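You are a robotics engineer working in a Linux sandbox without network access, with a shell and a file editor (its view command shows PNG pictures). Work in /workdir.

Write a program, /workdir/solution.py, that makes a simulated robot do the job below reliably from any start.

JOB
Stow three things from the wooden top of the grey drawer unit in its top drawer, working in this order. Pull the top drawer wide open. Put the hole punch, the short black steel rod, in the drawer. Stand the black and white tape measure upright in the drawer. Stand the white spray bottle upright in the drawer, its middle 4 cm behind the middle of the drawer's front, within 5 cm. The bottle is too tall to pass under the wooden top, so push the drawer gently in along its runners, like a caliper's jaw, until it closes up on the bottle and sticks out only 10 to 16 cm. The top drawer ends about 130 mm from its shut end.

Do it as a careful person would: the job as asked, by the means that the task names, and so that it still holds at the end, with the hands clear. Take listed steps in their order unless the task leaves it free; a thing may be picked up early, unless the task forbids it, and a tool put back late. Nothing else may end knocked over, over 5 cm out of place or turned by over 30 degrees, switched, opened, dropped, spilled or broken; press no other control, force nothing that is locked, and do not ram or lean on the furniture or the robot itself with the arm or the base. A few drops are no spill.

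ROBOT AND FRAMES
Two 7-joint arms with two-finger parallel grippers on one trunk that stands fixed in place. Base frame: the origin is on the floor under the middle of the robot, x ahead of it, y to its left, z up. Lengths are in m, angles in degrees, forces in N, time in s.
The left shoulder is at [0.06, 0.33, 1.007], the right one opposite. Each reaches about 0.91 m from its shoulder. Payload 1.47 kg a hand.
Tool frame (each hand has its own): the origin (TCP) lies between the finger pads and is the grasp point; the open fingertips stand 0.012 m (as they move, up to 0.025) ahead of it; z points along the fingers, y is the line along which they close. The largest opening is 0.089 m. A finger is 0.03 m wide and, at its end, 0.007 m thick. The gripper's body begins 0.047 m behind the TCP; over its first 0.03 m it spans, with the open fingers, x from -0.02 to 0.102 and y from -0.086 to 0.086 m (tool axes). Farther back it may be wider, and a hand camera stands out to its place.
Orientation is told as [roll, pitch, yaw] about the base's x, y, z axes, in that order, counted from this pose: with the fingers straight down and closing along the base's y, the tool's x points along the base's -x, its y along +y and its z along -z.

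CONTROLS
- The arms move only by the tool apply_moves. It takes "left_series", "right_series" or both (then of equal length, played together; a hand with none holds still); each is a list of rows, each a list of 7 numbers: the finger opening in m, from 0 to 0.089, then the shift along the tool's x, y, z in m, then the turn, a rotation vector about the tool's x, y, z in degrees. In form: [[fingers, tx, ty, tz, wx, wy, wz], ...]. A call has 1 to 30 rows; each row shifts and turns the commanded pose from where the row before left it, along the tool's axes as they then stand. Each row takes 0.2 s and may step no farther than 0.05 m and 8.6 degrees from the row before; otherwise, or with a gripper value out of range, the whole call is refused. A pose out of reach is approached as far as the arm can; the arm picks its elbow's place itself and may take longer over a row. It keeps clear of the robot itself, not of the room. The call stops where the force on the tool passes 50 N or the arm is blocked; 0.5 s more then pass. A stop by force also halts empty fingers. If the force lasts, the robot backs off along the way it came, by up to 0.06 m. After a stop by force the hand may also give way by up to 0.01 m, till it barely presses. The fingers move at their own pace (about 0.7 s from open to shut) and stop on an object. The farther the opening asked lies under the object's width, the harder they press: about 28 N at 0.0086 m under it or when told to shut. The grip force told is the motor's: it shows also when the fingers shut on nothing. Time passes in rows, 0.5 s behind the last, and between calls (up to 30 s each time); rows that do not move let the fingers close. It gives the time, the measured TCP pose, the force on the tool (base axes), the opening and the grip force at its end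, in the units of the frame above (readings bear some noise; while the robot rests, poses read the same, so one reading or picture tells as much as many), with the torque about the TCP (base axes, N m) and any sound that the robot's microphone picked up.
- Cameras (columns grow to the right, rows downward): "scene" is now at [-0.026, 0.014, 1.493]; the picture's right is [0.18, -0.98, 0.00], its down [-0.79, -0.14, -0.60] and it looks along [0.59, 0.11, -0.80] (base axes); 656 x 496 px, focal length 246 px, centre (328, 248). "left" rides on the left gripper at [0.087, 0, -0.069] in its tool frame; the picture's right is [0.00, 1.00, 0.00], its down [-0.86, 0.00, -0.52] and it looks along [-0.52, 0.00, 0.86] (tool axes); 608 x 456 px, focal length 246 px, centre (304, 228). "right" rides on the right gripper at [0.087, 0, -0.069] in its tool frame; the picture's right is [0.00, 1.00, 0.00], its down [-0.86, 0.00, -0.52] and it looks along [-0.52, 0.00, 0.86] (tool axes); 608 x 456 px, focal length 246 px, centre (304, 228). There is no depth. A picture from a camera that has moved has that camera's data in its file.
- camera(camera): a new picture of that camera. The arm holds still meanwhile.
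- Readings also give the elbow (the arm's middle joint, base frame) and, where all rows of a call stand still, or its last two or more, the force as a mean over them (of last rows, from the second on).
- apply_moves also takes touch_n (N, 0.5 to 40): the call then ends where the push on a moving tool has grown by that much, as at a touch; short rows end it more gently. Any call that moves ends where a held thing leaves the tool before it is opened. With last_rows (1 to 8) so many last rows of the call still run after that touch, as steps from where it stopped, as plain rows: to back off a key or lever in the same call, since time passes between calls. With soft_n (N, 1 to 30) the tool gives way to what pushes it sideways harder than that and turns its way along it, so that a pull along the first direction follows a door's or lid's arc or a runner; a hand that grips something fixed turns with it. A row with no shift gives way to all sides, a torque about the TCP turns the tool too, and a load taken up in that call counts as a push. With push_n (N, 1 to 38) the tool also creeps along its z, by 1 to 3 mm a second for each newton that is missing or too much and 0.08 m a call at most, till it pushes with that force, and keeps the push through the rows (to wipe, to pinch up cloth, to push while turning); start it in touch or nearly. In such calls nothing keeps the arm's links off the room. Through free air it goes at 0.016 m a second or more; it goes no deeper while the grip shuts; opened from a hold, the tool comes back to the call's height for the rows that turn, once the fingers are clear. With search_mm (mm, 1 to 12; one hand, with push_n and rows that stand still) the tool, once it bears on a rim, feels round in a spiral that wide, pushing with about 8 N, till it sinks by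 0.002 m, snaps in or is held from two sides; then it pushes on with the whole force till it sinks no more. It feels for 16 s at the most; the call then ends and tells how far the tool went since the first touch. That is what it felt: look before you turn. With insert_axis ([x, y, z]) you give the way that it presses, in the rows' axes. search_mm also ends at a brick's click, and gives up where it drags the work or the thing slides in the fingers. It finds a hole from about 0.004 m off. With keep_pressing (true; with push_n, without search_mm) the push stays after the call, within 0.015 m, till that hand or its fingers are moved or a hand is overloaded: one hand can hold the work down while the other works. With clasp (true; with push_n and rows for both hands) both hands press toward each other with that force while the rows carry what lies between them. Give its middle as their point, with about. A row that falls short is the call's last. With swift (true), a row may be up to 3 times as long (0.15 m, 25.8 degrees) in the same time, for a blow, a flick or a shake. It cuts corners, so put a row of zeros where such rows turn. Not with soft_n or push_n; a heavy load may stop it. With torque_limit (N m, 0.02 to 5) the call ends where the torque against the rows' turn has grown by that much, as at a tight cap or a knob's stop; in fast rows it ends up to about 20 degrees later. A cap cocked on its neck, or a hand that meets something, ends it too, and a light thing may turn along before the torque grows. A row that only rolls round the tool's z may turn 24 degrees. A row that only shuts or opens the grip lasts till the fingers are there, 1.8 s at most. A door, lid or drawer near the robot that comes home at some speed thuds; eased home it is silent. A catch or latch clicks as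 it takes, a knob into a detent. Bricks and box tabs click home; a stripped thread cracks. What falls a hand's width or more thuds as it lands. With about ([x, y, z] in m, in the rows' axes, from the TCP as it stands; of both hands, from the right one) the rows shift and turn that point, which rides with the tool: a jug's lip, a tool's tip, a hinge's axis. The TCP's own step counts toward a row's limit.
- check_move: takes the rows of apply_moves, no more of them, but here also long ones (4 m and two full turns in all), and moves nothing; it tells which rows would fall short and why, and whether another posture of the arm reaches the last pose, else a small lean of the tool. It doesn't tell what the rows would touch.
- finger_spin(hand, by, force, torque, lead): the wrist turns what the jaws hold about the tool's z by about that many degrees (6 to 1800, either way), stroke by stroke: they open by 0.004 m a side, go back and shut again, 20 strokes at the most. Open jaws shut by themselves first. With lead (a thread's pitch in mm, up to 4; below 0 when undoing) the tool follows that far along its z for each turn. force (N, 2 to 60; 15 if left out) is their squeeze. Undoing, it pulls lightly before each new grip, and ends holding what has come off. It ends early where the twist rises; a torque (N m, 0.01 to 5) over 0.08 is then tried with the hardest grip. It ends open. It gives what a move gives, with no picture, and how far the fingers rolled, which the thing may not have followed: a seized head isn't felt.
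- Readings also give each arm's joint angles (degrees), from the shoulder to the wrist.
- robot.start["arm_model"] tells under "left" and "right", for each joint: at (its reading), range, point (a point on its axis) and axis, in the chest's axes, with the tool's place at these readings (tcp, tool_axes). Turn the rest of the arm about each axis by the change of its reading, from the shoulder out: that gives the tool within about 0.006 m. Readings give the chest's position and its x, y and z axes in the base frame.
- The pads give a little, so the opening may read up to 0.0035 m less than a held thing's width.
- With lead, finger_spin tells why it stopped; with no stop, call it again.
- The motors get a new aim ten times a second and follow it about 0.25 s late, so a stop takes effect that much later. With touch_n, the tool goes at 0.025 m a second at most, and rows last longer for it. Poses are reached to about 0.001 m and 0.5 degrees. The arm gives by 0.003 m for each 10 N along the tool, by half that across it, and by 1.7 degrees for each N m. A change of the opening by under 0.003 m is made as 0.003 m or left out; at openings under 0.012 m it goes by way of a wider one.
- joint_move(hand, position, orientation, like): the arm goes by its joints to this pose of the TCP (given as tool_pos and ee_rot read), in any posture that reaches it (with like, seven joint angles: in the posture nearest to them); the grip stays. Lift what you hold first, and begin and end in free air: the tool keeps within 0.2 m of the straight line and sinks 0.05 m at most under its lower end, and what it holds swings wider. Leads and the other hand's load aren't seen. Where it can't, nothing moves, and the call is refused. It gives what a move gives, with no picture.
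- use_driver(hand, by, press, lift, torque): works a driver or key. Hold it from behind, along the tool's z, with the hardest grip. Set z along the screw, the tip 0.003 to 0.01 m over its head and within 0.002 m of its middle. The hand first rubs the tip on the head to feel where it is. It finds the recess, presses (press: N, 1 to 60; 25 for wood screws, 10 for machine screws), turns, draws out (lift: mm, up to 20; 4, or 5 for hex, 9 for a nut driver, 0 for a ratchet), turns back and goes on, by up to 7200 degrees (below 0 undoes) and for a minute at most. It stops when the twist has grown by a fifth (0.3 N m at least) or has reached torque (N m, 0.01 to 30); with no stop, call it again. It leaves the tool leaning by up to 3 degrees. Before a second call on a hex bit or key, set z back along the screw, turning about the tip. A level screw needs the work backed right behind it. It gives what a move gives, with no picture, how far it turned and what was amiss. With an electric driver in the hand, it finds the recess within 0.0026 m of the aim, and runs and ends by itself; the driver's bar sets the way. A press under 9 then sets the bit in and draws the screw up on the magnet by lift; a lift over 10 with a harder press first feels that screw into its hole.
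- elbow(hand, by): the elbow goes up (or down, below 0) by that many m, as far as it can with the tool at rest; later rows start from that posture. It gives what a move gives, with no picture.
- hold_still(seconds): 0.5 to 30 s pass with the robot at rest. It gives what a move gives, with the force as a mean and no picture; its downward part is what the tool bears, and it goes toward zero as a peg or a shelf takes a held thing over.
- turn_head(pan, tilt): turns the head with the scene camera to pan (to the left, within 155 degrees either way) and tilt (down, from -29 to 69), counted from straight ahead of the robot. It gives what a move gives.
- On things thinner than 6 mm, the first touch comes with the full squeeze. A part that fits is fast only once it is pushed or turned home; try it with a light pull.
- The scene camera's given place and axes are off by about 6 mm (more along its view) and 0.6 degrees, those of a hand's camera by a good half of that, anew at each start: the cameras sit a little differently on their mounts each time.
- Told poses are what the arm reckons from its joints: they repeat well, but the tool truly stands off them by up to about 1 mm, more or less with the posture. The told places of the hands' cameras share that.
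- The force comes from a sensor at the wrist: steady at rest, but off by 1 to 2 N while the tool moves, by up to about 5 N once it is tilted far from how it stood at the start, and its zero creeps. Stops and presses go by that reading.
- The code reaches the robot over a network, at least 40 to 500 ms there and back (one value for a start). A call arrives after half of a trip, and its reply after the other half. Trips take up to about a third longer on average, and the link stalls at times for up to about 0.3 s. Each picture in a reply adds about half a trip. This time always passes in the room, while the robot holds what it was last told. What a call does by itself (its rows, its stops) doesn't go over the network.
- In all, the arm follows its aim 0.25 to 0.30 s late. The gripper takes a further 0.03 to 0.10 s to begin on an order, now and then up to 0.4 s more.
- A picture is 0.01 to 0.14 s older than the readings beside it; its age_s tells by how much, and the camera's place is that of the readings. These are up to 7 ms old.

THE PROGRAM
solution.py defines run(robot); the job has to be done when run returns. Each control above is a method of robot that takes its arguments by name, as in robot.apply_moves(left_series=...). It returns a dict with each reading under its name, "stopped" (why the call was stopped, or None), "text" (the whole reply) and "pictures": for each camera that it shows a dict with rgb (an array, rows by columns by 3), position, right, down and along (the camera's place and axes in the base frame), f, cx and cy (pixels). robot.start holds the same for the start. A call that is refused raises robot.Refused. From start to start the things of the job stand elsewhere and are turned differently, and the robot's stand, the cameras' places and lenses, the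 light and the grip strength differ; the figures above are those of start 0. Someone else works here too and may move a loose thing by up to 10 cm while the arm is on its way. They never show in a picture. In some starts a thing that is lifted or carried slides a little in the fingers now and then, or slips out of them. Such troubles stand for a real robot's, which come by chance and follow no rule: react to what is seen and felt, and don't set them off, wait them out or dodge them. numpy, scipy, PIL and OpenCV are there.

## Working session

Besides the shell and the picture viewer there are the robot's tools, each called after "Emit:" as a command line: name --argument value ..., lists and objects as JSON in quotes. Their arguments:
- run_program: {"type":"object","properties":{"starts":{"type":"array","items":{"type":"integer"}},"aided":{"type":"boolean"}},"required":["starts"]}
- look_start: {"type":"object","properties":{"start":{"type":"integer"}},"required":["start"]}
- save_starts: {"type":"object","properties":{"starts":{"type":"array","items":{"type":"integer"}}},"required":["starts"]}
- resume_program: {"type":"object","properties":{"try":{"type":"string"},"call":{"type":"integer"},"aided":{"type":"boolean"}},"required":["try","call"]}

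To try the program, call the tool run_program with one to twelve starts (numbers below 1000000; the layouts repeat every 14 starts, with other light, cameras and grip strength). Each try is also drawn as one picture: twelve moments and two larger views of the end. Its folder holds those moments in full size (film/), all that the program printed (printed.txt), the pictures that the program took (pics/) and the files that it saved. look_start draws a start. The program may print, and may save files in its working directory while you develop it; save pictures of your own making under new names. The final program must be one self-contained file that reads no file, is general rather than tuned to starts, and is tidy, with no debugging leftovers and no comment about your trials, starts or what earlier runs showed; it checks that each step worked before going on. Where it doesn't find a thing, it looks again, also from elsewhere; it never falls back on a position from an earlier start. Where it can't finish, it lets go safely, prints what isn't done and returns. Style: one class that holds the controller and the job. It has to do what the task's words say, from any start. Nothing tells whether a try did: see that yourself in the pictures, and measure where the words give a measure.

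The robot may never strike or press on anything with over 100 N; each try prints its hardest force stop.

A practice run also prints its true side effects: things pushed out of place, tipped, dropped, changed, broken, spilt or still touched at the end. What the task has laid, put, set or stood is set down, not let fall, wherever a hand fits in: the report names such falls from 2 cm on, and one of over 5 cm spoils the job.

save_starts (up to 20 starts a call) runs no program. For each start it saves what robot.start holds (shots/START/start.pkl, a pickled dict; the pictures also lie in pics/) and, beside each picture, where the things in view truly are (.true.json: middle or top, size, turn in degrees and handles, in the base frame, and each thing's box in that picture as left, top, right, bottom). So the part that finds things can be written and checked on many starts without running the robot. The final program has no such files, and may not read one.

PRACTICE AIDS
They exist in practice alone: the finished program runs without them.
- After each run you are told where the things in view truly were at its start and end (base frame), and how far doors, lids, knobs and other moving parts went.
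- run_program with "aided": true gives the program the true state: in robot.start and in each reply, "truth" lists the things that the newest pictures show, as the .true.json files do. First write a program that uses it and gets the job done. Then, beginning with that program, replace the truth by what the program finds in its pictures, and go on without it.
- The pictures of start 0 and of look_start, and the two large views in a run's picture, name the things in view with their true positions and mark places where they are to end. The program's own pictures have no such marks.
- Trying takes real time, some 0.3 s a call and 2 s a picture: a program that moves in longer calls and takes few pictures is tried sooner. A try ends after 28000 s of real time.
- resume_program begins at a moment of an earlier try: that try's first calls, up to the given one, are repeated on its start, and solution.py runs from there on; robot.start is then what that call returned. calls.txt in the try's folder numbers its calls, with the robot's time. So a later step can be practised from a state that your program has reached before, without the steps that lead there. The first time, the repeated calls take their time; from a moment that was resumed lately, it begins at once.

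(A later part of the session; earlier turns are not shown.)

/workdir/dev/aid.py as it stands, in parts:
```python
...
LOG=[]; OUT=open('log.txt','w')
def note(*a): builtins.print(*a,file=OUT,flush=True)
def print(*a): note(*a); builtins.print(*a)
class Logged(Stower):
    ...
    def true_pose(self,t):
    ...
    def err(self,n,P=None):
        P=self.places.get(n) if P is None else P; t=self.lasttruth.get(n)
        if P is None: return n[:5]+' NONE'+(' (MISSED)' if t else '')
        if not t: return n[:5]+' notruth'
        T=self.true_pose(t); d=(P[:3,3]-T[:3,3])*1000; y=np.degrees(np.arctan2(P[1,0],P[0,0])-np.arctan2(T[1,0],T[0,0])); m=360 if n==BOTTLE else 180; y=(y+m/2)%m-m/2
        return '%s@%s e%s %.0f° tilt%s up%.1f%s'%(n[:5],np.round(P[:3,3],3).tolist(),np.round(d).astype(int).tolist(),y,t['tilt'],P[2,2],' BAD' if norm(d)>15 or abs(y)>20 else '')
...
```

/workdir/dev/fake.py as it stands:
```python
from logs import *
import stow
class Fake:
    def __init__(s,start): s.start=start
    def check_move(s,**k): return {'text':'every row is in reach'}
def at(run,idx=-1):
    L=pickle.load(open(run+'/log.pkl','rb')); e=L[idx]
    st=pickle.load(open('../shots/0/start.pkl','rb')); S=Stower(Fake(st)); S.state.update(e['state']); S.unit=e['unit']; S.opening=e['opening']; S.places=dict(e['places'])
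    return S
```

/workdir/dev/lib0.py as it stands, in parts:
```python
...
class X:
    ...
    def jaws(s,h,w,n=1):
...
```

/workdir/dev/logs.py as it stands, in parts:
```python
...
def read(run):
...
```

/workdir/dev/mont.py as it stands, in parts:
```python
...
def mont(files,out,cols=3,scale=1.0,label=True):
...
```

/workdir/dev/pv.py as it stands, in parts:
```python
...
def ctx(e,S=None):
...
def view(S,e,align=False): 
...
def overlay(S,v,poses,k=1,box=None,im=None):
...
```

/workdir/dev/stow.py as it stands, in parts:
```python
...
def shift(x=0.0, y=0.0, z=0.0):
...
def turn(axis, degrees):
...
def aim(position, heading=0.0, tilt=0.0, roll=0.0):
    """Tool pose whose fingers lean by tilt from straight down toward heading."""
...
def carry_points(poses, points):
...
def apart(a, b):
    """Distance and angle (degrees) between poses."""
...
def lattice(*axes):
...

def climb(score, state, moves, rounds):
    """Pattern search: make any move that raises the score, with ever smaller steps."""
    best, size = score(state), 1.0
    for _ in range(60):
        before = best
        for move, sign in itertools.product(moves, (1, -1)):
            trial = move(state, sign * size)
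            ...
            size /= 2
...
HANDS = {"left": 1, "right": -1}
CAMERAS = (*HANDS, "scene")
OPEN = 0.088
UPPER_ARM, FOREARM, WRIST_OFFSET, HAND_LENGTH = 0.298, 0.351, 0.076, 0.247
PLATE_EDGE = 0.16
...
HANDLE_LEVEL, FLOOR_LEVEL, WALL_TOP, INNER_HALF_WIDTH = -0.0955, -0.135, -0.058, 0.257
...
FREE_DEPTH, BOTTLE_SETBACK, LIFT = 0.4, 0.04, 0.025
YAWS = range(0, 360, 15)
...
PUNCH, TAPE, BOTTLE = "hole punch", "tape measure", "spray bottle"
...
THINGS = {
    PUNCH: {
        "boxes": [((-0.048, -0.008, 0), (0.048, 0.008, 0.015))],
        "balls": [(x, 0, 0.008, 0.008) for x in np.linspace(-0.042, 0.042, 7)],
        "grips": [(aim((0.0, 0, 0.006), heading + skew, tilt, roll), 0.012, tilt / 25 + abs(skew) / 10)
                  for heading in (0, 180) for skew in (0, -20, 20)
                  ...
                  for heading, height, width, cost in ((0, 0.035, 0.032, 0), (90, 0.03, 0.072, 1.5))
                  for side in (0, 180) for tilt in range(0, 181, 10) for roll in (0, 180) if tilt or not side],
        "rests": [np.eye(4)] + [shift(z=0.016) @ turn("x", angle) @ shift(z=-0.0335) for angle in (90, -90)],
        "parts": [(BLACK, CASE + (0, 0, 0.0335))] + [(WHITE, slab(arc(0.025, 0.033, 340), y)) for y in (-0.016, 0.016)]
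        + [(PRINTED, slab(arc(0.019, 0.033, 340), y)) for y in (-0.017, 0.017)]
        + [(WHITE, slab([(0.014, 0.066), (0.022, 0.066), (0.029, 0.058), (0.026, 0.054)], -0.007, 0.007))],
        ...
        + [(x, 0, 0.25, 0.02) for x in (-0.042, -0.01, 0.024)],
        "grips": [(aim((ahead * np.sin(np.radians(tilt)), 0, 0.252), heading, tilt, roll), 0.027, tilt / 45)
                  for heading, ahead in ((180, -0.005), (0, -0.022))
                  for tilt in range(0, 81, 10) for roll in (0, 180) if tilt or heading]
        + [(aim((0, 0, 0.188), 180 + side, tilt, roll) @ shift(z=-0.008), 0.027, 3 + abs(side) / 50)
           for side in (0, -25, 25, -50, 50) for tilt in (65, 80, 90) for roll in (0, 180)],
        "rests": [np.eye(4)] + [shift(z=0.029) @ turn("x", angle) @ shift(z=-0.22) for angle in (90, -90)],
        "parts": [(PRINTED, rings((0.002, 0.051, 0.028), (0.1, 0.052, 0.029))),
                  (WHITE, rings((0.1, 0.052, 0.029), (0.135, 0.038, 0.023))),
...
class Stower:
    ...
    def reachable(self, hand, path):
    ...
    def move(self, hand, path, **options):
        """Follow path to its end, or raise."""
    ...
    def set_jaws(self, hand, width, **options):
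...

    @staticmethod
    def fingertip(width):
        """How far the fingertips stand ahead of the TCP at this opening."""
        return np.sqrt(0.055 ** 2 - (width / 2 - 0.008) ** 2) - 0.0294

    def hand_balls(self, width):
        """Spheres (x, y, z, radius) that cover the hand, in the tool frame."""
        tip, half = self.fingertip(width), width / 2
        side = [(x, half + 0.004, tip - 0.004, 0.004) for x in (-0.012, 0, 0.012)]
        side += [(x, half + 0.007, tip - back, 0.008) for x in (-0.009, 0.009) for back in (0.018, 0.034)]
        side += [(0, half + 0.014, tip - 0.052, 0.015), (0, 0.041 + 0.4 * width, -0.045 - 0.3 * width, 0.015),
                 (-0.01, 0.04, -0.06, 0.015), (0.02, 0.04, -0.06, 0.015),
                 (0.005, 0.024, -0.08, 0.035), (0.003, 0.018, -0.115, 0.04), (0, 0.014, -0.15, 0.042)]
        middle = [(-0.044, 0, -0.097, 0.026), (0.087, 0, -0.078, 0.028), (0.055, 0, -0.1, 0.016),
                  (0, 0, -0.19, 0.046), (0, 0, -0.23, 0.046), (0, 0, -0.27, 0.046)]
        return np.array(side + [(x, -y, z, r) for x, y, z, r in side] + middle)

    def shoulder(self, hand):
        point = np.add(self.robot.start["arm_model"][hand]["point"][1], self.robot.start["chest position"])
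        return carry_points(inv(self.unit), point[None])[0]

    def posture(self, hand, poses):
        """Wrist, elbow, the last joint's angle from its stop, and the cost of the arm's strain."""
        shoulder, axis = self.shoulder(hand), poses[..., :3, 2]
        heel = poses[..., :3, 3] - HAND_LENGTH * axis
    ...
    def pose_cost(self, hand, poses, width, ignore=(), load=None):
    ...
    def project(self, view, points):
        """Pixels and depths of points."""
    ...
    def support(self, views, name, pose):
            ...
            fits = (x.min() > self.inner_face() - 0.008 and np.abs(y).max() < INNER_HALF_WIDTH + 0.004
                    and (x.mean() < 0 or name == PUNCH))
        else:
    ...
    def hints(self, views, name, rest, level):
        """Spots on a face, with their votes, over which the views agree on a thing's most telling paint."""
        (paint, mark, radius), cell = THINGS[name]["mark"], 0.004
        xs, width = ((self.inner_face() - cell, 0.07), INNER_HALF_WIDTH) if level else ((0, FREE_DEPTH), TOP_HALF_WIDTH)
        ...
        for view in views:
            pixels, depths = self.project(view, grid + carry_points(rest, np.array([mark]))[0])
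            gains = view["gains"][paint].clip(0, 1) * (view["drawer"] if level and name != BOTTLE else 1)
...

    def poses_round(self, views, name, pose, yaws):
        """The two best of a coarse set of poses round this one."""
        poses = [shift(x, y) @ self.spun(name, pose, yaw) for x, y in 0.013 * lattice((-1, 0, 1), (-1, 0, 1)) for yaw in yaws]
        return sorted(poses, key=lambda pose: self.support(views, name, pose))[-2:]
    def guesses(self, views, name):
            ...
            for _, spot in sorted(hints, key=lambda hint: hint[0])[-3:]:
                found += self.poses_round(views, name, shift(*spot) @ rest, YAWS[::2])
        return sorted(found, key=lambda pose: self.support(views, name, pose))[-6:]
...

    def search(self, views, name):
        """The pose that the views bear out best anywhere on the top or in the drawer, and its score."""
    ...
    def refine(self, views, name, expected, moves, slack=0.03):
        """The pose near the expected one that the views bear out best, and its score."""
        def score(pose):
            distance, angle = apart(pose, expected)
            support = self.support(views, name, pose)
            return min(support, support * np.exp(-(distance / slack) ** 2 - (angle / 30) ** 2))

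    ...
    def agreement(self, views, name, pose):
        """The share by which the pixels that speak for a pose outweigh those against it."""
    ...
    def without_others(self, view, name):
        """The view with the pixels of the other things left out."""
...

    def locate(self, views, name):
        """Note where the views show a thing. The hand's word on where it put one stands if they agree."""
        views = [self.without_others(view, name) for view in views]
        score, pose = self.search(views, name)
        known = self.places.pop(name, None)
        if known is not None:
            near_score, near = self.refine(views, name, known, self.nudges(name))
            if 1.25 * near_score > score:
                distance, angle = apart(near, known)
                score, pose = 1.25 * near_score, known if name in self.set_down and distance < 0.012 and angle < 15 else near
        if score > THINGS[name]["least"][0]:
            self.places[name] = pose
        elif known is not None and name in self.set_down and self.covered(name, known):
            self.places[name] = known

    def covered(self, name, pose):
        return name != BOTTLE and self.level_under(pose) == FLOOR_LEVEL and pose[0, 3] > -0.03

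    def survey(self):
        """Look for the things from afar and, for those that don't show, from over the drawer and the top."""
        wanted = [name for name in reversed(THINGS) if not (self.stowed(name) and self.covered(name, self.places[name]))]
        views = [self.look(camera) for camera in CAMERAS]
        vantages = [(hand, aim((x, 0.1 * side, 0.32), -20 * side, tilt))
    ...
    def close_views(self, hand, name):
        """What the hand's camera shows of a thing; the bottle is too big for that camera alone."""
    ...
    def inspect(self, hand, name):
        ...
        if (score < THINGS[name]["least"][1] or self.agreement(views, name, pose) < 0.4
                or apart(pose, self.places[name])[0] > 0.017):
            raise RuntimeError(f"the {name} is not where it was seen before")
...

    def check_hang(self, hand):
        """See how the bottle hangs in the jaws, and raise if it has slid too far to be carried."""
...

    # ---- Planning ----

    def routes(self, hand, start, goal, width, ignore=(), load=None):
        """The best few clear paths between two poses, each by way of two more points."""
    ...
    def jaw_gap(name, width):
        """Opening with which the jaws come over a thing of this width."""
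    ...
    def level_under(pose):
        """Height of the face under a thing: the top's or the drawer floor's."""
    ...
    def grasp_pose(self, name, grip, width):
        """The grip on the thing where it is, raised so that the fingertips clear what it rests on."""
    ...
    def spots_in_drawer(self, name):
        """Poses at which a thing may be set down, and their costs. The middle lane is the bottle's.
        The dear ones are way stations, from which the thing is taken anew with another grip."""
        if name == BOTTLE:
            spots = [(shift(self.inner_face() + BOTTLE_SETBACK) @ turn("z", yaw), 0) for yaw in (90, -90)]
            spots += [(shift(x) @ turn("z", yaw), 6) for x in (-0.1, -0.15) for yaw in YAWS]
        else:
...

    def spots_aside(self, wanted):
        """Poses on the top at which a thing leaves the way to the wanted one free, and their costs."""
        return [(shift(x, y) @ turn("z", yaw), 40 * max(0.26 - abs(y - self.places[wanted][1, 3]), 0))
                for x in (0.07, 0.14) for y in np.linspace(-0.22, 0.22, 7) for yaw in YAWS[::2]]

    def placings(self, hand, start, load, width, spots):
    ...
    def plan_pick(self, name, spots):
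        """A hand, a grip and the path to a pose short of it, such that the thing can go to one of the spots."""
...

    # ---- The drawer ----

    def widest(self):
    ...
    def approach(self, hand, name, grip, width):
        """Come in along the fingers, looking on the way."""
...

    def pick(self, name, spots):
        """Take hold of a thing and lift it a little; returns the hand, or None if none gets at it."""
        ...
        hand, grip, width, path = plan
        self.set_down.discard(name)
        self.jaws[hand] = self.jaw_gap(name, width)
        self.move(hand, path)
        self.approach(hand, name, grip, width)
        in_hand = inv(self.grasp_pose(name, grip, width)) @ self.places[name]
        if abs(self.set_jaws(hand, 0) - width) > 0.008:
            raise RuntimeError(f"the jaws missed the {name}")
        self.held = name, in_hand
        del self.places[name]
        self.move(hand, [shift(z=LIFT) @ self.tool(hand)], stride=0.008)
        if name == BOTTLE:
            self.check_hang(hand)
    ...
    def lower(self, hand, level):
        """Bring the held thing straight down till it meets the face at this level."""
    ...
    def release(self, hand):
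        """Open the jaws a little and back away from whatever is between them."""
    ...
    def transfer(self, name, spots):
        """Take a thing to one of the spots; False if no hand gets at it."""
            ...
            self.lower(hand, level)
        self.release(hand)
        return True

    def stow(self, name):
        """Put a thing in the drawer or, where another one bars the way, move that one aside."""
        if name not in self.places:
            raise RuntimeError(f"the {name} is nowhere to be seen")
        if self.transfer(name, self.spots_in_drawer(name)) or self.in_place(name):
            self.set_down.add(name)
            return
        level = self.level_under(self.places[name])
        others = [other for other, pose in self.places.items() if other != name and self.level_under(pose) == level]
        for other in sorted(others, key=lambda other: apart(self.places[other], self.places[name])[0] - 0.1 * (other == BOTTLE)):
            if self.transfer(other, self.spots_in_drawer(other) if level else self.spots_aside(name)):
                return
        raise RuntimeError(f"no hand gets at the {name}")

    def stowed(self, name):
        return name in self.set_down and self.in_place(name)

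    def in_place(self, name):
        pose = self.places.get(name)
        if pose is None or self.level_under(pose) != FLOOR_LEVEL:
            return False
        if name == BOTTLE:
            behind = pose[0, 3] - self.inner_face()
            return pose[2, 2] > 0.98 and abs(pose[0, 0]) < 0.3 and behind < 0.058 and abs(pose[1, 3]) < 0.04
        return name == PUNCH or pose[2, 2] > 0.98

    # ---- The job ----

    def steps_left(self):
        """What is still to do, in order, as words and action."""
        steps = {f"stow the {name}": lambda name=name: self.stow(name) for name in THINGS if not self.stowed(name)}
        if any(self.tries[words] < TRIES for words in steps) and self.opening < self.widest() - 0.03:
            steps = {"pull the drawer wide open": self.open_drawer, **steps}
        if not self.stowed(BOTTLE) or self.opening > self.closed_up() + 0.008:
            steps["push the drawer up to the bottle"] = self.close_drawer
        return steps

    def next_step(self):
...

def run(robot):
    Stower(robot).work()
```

```bash
cd /workdir/dev; cp stow.py stow_v4.py; python3 - <<'EOF'
s=open('stow.py').read()
def rep(a,b,n=1):
    global s
    assert s.count(a)==n,(a,s.count(a))
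    s=s.replace(a,b)

rep('''def climb(score''','''def tipped(lean):
    """Pose of the bottle when it leans by this angle over a long edge of its base."""
    edge = shift(y=-np.copysign(0.028, lean))
    return edge @ turn("x", lean) @ inv(edge)


def lean_of(pose):
    return np.degrees(np.arctan2(pose[2, 1], pose[2, 2]))


def head_grip(heading, tilt, roll):
    """Tool pose whose fingertips are on the bottle's axis and just clear of its collar."""
    height = 0.2295 + 0.0256 * np.cos(np.radians(tilt)) + 0.015 * np.sin(np.radians(tilt))
    return turn("z", heading) @ aim((-0.015 * np.sin(np.radians(tilt)), 0, height), 0, tilt, roll)


def climb(score''')
rep('''        "grips": [(aim((ahead * np.sin(np.radians(tilt)), 0, 0.252), heading, tilt, roll), 0.027, tilt / 45)
                  for heading, ahead in ((180, -0.005), (0, -0.022))
                  for tilt in range(0, 81, 10) for roll in (0, 180) if tilt or heading]
        + [(aim((0, 0, 0.188), 180 + side, tilt, roll) @ shift(z=-0.008), 0.027, 3 + abs(side) / 50)
           for side in (0, -25, 25, -50, 50) for tilt in (65, 80, 90) for roll in (0, 180)],
        "rests": [np.eye(4)] + [shift(z=0.029) @ turn("x", angle) @ shift(z=-0.22) for angle in (90, -90)],
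''','''        "grips": [(head_grip(heading + skew, tilt, roll), 0.027, tilt / 45 + abs(skew) / 12)
                  for heading in (0, 180) for skew in (0, -20, 20)
                  for tilt in range(0, 81, 10) for roll in (0, 180) if tilt or heading]
        + [(aim((0, 0, 0.19), 180 + side, tilt, roll) @ shift(z=-0.008), 0.031, 4 + abs(side) / 50)
           for side in (0, -25, 25, -50, 50) for tilt in (65, 80, 90) for roll in (0, 180)],
        "rests": [tipped(lean) for lean in (0, 30, -30, 65, -65, 90, -90)],
''')
rep('''                  for side in (0, 180) for tilt in range(0, 181, 10) for roll in (0, 180) if tilt or not side],
''','''                  for side in (0, 180) for tilt in range(0, 181, 10) for roll in (0, 180) if tilt or not side]
        + [(shift(z=0.0335) @ turn("x", side) @ aim((0, 0, 0), heading, tilt, roll), 0.067, 2 + tilt / 60)
           for side in (90, -90) for heading in (0, 180) for tilt in (0, 20, 40) for roll in (0, 180)],
''')
rep('''and (x.mean() < 0 or name == PUNCH))''','''and x.mean() < (0 if name == TAPE else 0.03))''')

a=s.index('    @staticmethod\n    def spun('); b=s.index('    def search(self')
s=s[:a]+'''    @staticmethod
    def mark(name, pose):
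        """Where a thing's most telling part is."""
        return carry_points(pose, np.array([THINGS[name]["mark"][1]]))[0]

    def spun(self, name, pose, degrees):
        centre = shift(*self.mark(name, pose))
        return centre @ turn("z", degrees) @ inv(centre) @ pose

    def leant(self, pose, degrees):
        """A fallen bottle's pose with more lean and its head over the same spot; one that stands stays so."""
        lean = lean_of(pose)
        if abs(lean) < 5:
            return pose
        leaning = pose @ inv(tipped(lean)) @ tipped(np.copysign(np.clip(abs(lean) + degrees, 12, 90), lean))
        return shift(*(self.mark(BOTTLE, pose) - self.mark(BOTTLE, leaning))[:2]) @ leaning

    def nudges(self, name):
        """Small moves of a thing on the face that it rests on."""
        moves = [lambda pose, size: self.spun(name, pose, 12 * size)]
        moves += [lambda pose, size, axis=axis: shift(*0.008 * size * axis) @ pose for axis in np.eye(3)[:2]]
        return moves + [lambda pose, size: self.leant(pose, 6 * size)] * (name == BOTTLE)

'''+s[b:]
rep('''            distance, angle = apart(pose, expected)
            support = self.support(views, name, pose)
''','''            distance, angle = norm(self.mark(name, pose) - self.mark(name, expected)), apart(pose, expected)[1]
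            support = self.support(views, name, pose)
''')
rep('''        (paint, mark, radius), cell = THINGS[name]["mark"], 0.004''','''        (paint, _, radius), cell = THINGS[name]["mark"], 0.004''')
rep('''grid + carry_points(rest, np.array([mark]))[0])''','''grid + (0, 0, self.mark(name, rest)[2]))''')
rep('''self.poses_round(views, name, shift(*spot) @ rest, YAWS[::2])''','''self.poses_round(views, name, shift(*spot - self.mark(name, rest) * (1, 1, 0)) @ rest)''')
rep('''    def poses_round(self, views, name, pose, yaws):''','''    def poses_round(self, views, name, pose):''')
rep('''for x, y in 0.013 * lattice((-1, 0, 1), (-1, 0, 1)) for yaw in yaws]''','''for x, y in 0.013 * lattice((-1, 0, 1), (-1, 0, 1)) for yaw in YAWS[::2]]''')

a=s.index('    def locate(self'); b=s.index('    def survey(self')
s=s[:a]+'''    def locate(self, views, name):
        """Note where the views show a thing. One that was set down stays there unless they speak against it."""
        views = [self.without_others(view, name) for view in views]
        least, known = THINGS[name]["least"][0], self.places.pop(name, None)
        fits = [self.search(views, name)]
        if known is not None:
            score, pose = self.refine(views, name, known, self.nudges(name))
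            distance, angle = apart(pose, known)
            if name in self.set_down and (distance < 0.012 and angle < 15 or score < least and name != BOTTLE):
                score, pose = score if name == BOTTLE else max(score, least), known
            fits.append((1.25 * score, pose))
        score, pose = max(fits, key=lambda fit: fit[0])
        if score > least:
            self.places[name] = pose

'''+s[b:]
rep('''        wanted = [name for name in reversed(THINGS) if not (self.stowed(name) and self.covered(name, self.places[name]))]
''','''        wanted = [name for name in reversed(THINGS) if name == BOTTLE or not self.stowed(name) or self.places[name][0, 3] < -0.03]
''')
rep('''apart(pose, self.places[name])[0] > 0.017):''','''norm(self.mark(name, pose) - self.mark(name, self.places[name])) > 0.017):''')

a=s.index('    def check_hang(self'); b=s.index('    # ---- Planning')
s=s[:a]+'''    def hanging(self, hand):
        """The pose in which the bottle is seen to hang in the jaws."""
        tool = self.tool(hand)
        moves = [lambda pose, size, axis=axis: shift(*0.012 * size * axis) @ pose for axis in tool[:3, (0, 2)].T]
        moves.append(lambda pose, size: tool @ turn("y", 4 * size) @ inv(tool) @ pose)
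        return self.refine(self.close_views(hand, BOTTLE), BOTTLE, tool @ self.held[1], moves, 0.08)[1]

'''+s[b:]

rep('''    def spots_aside(self, wanted):
        """Poses on the top at which a thing leaves the way to the wanted one free, and their costs."""
        return [(shift(x, y) @ turn("z", yaw), 40 * max(0.26 - abs(y - self.places[wanted][1, 3]), 0))
                for x in (0.07, 0.14) for y in np.linspace(-0.22, 0.22, 7) for yaw in YAWS[::2]]
''','''    def spots_aside(self, name, wanted):
        """Poses at which a thing leaves the way to the wanted one free, and their costs."""
        spots = [(shift(x, y) @ turn("z", yaw), 0)
                 for x in (0.07, 0.14) for y in np.linspace(-0.22, 0.22, 7) for yaw in YAWS[::2]]
        if self.level_under(self.places[name]) == FLOOR_LEVEL:
            spots = self.spots_in_drawer(name)
        side = self.mark(wanted, self.places[wanted])[1]
        return [(pose, cost + 40 * max(0.26 - abs(pose[1, 3] - side), 0)) for pose, cost in spots]
''')
rep('''    # ---- The drawer ----
''','''    def plan_raising(self):
        """A hand, a grip on the fallen bottle's neck, the path to a pose short of it, and its turn and shift."""
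        options, side = [], np.copysign(90, -lean_of(self.places[BOTTLE]))
        for hand, tilt, roll, yaw, back in itertools.product(HANDS, (90, 75, 60), (0, 180), range(-120, 121, 30), (0, 0.05)):
            grip = aim((0, 0, 0.187), side, tilt, roll) @ shift(z=-0.008)
            way, load = self.way_up(yaw, back) @ grip, (BOTTLE, inv(grip))
            stages = np.array([way[0] @ shift(z=-0.1), *way, way[-1] @ shift(z=-0.06)])
            cost = (self.pose_cost(hand, stages, NECK_GAP, (BOTTLE, PUNCH, "back")).max()
                    + self.pose_cost(hand, np.array([way[-1], shift(z=-LIFT) @ way[-1]]), NECK_GAP, (BOTTLE,), load).max())
            options.append((cost + (90 - tilt) / 30 + abs(yaw) / 45 + 10 * back, hand, grip, stages, (yaw, back)))
        for cost, hand, grip, stages, ending in sorted(options, key=lambda option: option[0])[:20]:
            for path in self.routes(hand, self.tool(hand), stages[0], NECK_GAP)[:2] if np.isfinite(cost) else []:
                if self.reachable(hand, [*path, *stages[1:]]):
                    return hand, grip, path, ending
        return None

    def way_up(self, yaw, back):
        """Poses of the fallen bottle as it rises round its base's edge and, late, turns and leaves the floor."""
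        lean = lean_of(self.places[BOTTLE])
        foot = self.places[BOTTLE] @ inv(tipped(lean))
        return np.array([shift(x=-back * share ** 2, z=LIFT * share ** 4) @ foot @ turn("z", yaw * share ** 2)
                         @ tipped(lean * (1 - share)) for share in np.linspace(0, 1, 10)])

    # ---- The drawer ----
''')
rep('''OPEN = 0.088
''','''OPEN, NECK_GAP = 0.088, 0.06
''')
rep('''        if name == BOTTLE:
            self.check_hang(hand)
''','''        if name == BOTTLE and (self.tool(hand) @ in_hand - self.hanging(hand))[2, 3] > 0.015:
            raise RuntimeError(f"the {name} slid in the jaws")
''')
rep('''        self.set_down.discard(name)
        self.jaws[hand] = self.jaw_gap(name, width)
        self.move(hand, path)
        self.approach(hand, name, grip, width)
        in_hand = inv(self.grasp_pose(name, grip, width)) @ self.places[name]
        if abs(self.set_jaws(hand, 0) - width) > 0.008:
            raise RuntimeError(f"the jaws missed the {name}")
        self.held = name, in_hand
        del self.places[name]
        self.move(hand, [shift(z=LIFT) @ self.tool(hand)], stride=0.008)
        if name == BOTTLE and (self.tool(hand) @ in_hand''','''        self.jaws[hand] = self.jaw_gap(name, width)
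        self.move(hand, path)
        self.approach(hand, name, grip, width)
        self.take_hold(hand, name, grip, width)
        del self.places[name]
        self.move(hand, [shift(z=LIFT) @ self.tool(hand)], stride=0.008)
        if name == BOTTLE and (self.tool(hand) @ self.held[1]''')
rep('''    def pick(self, name, spots):''','''    def take_hold(self, hand, name, grip, width):
        self.set_down.discard(name)
        if abs(self.set_jaws(hand, 0) - width) > 0.008:
            raise RuntimeError(f"the jaws missed the {name}")
        self.held = name, inv(self.grasp_pose(name, grip, width)) @ self.places[name]

    def pick(self, name, spots):''')
a=s.index('        self.release(hand)\n        return True\n'); b=s.index('    def stowed(self')
s=s[:a]+'''        self.release(hand)
        self.set_down.add(name)
        return True

    def raise_bottle(self, hand, grip, path, ending):
        """Take the fallen bottle by its neck and stand it up near where its base is."""
        level = self.level_under(self.places[BOTTLE])
        self.jaws[hand] = NECK_GAP
        self.move(hand, path)
        self.approach(hand, BOTTLE, grip, 0.033)
        self.take_hold(hand, BOTTLE, grip, 0.033)
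        way = self.way_up(*ending) @ grip
        del self.places[BOTTLE]
        self.move(hand, list(shift(*(self.tool(hand) - way[0])[:3, 3]) @ way[1:]), stride=0.01, swing=3)
        self.move(hand, [self.tool(hand) @ turn("y", self.swing_back(hand))], swing=2)
        self.lower(hand, level)
        self.release(hand)

    def swing_back(self, hand):
        """The turn about the jaws' axis that brings the hanging bottle upright."""
        pose = self.hanging(hand)
        self.held = BOTTLE, inv(self.tool(hand)) @ pose
        return np.degrees(np.cross(pose[:3, 2], (0, 0, 1)) @ self.tool(hand)[:3, 1])

    def stow(self, name):
        """Put a thing in the drawer or, where another one bars the way, move that one aside."""
        if name not in self.places:
            raise RuntimeError(f"the {name} is nowhere to be seen")
        fallen = name == BOTTLE and self.places[name][2, 2] < 0.99
        if fallen and (plan := self.plan_raising()):
            return self.raise_bottle(*plan)
        if not fallen and self.transfer(name, self.spots_in_drawer(name)) or self.in_place(name):
            return self.set_down.add(name)
        for other in [other for other in self.places if other != name]:
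            pose = self.places.pop(other)
            in_the_way = self.plan_raising() if fallen else self.plan_pick(name, self.spots_in_drawer(name))
            self.places[other] = pose
            if in_the_way and self.transfer(other, self.spots_aside(other, name)):
                return None
        raise RuntimeError(f"no hand gets at the {name}")

'''+s[b:]
open('stow.py','w').write(s)
s=open('aid.py').read()
a=s.index('    def check_hang'); b=s.index('def run(robot)')
s=s[:a]+'''    def hanging(self,hand):
        self.tag='LOAD'; self.lasttruth={}; n,ih=self.held
        P=super().hanging(hand); note('LOAD',len(LOG)-1,self.err(n,P),'seen tilt %.1f'%np.degrees(np.arccos(min(1,P[2,2]))),self.last,'nominal',self.err(n,self.tool(hand)@ih).split(' e')[-1]); return P
    def plan_raising(self):
        p=super().plan_raising(); note('RAISE',p and (p[0],np.round(p[1][:3,2],2).tolist(),p[3]),'lean',lean_of(self.places[BOTTLE])); return p
'''+s[b:]
rep("""        T=self.true_pose(t); d=""","""        if n==BOTTLE and t['tilt']>12: return 'spray lean %.0f tilt%s centre e%s'%(lean_of(P),t['tilt'],np.round(1000*((self.unit@P@shift(-0.0035,0,0.135))[:3,3]-t['centre'])).astype(int).tolist())
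        if n==TAPE and t['tilt']>12: return 'tape up%.1f tilt%s centre e%s'%(P[2,2],t['tilt'],np.round(1000*((self.unit@P@shift(0,0,0.0335))[:3,3]-t['centre'])).astype(int).tolist())
        T=self.true_pose(t); d=""")
open('aid.py','w').write(s)
EOF
cat > f1.py <<'EOF'
from pv import *
import time
L=read('../runs/'+sys.argv[1]); k=int(sys.argv[2]); n=sys.argv[3] if len(sys.argv)>3 else 'b'; n={'b':BOTTLE,'t':TAPE,'p':PUNCH}[n]; S=None
for e in L[k:k+3]: S=ctx(e,S)
V=[view(S,e) for e in L[k:k+3]]; t=time.time()
sc,P=S.search([S.without_others(v,n) for v in V],n); print(sc,np.round(P,3),lean_of(P),time.time()-t,S.agreement(V,n,P)); print(e['truth'].get(n), (S.unit@P@shift(-0.0035,0,0.135))[:3,3])
ims=[]
for v in V:
    c=S.project(v,carry_points(P,np.array([[0,0,0.13 if n==BOTTLE else 0.02]])))[0][0].astype(int); x0,y0=np.maximum(c-80,0); box=(x0,y0,x0+160,y0+160)
    ims.append(overlay(S,v,{n:P},3,box))
for v in V:
    c=S.project(v,carry_points(P,np.array([[0,0,0.13 if n==BOTTLE else 0.02]])))[0][0].astype(int); x0,y0=np.maximum(c-80,0); box=(x0,y0,x0+160,y0+160)
    ims.append(overlay(S,v,{},3,box))
mont(ims,'/tmp/a.png',3)
if n==BOTTLE and P[2,2]<0.99:
    S.places[n]=P; t=time.time(); p=S.plan_raising(); print(p and (p[0],np.round(p[1],2),p[3]),time.time()-t)
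EOF
python3 f1.py 014_start11 60
```

```text
42.12913940448267 [[-0.906  0.174 -0.385 -0.058]
 [-0.423 -0.372  0.826  0.032]
 [ 0.     0.912  0.411 -0.109]
 [ 0.     0.     0.     1.   ]] 65.75 2.7283215522766113 0.23431618478753993
{'name': 'spray bottle', 'centre': [0.405, 0.104, 0.822], 'size': [0.111, 0.058, 0.27], 'yaw': 4.0, 'tilt': 75, 'foot_top_z': [0.757, 0.886]} [0.3826249  0.09149052 0.84107638]
('right', array([[ 0.  , -1.  ,  0.  , -0.  ],
       [-0.26, -0.  , -0.97,  0.01],
       [ 0.97,  0.  , -0.26,  0.19],
       [ 0.  ,  0.  ,  0.  ,  1.  ]]), (0, 0)) 0.749187707901001
```

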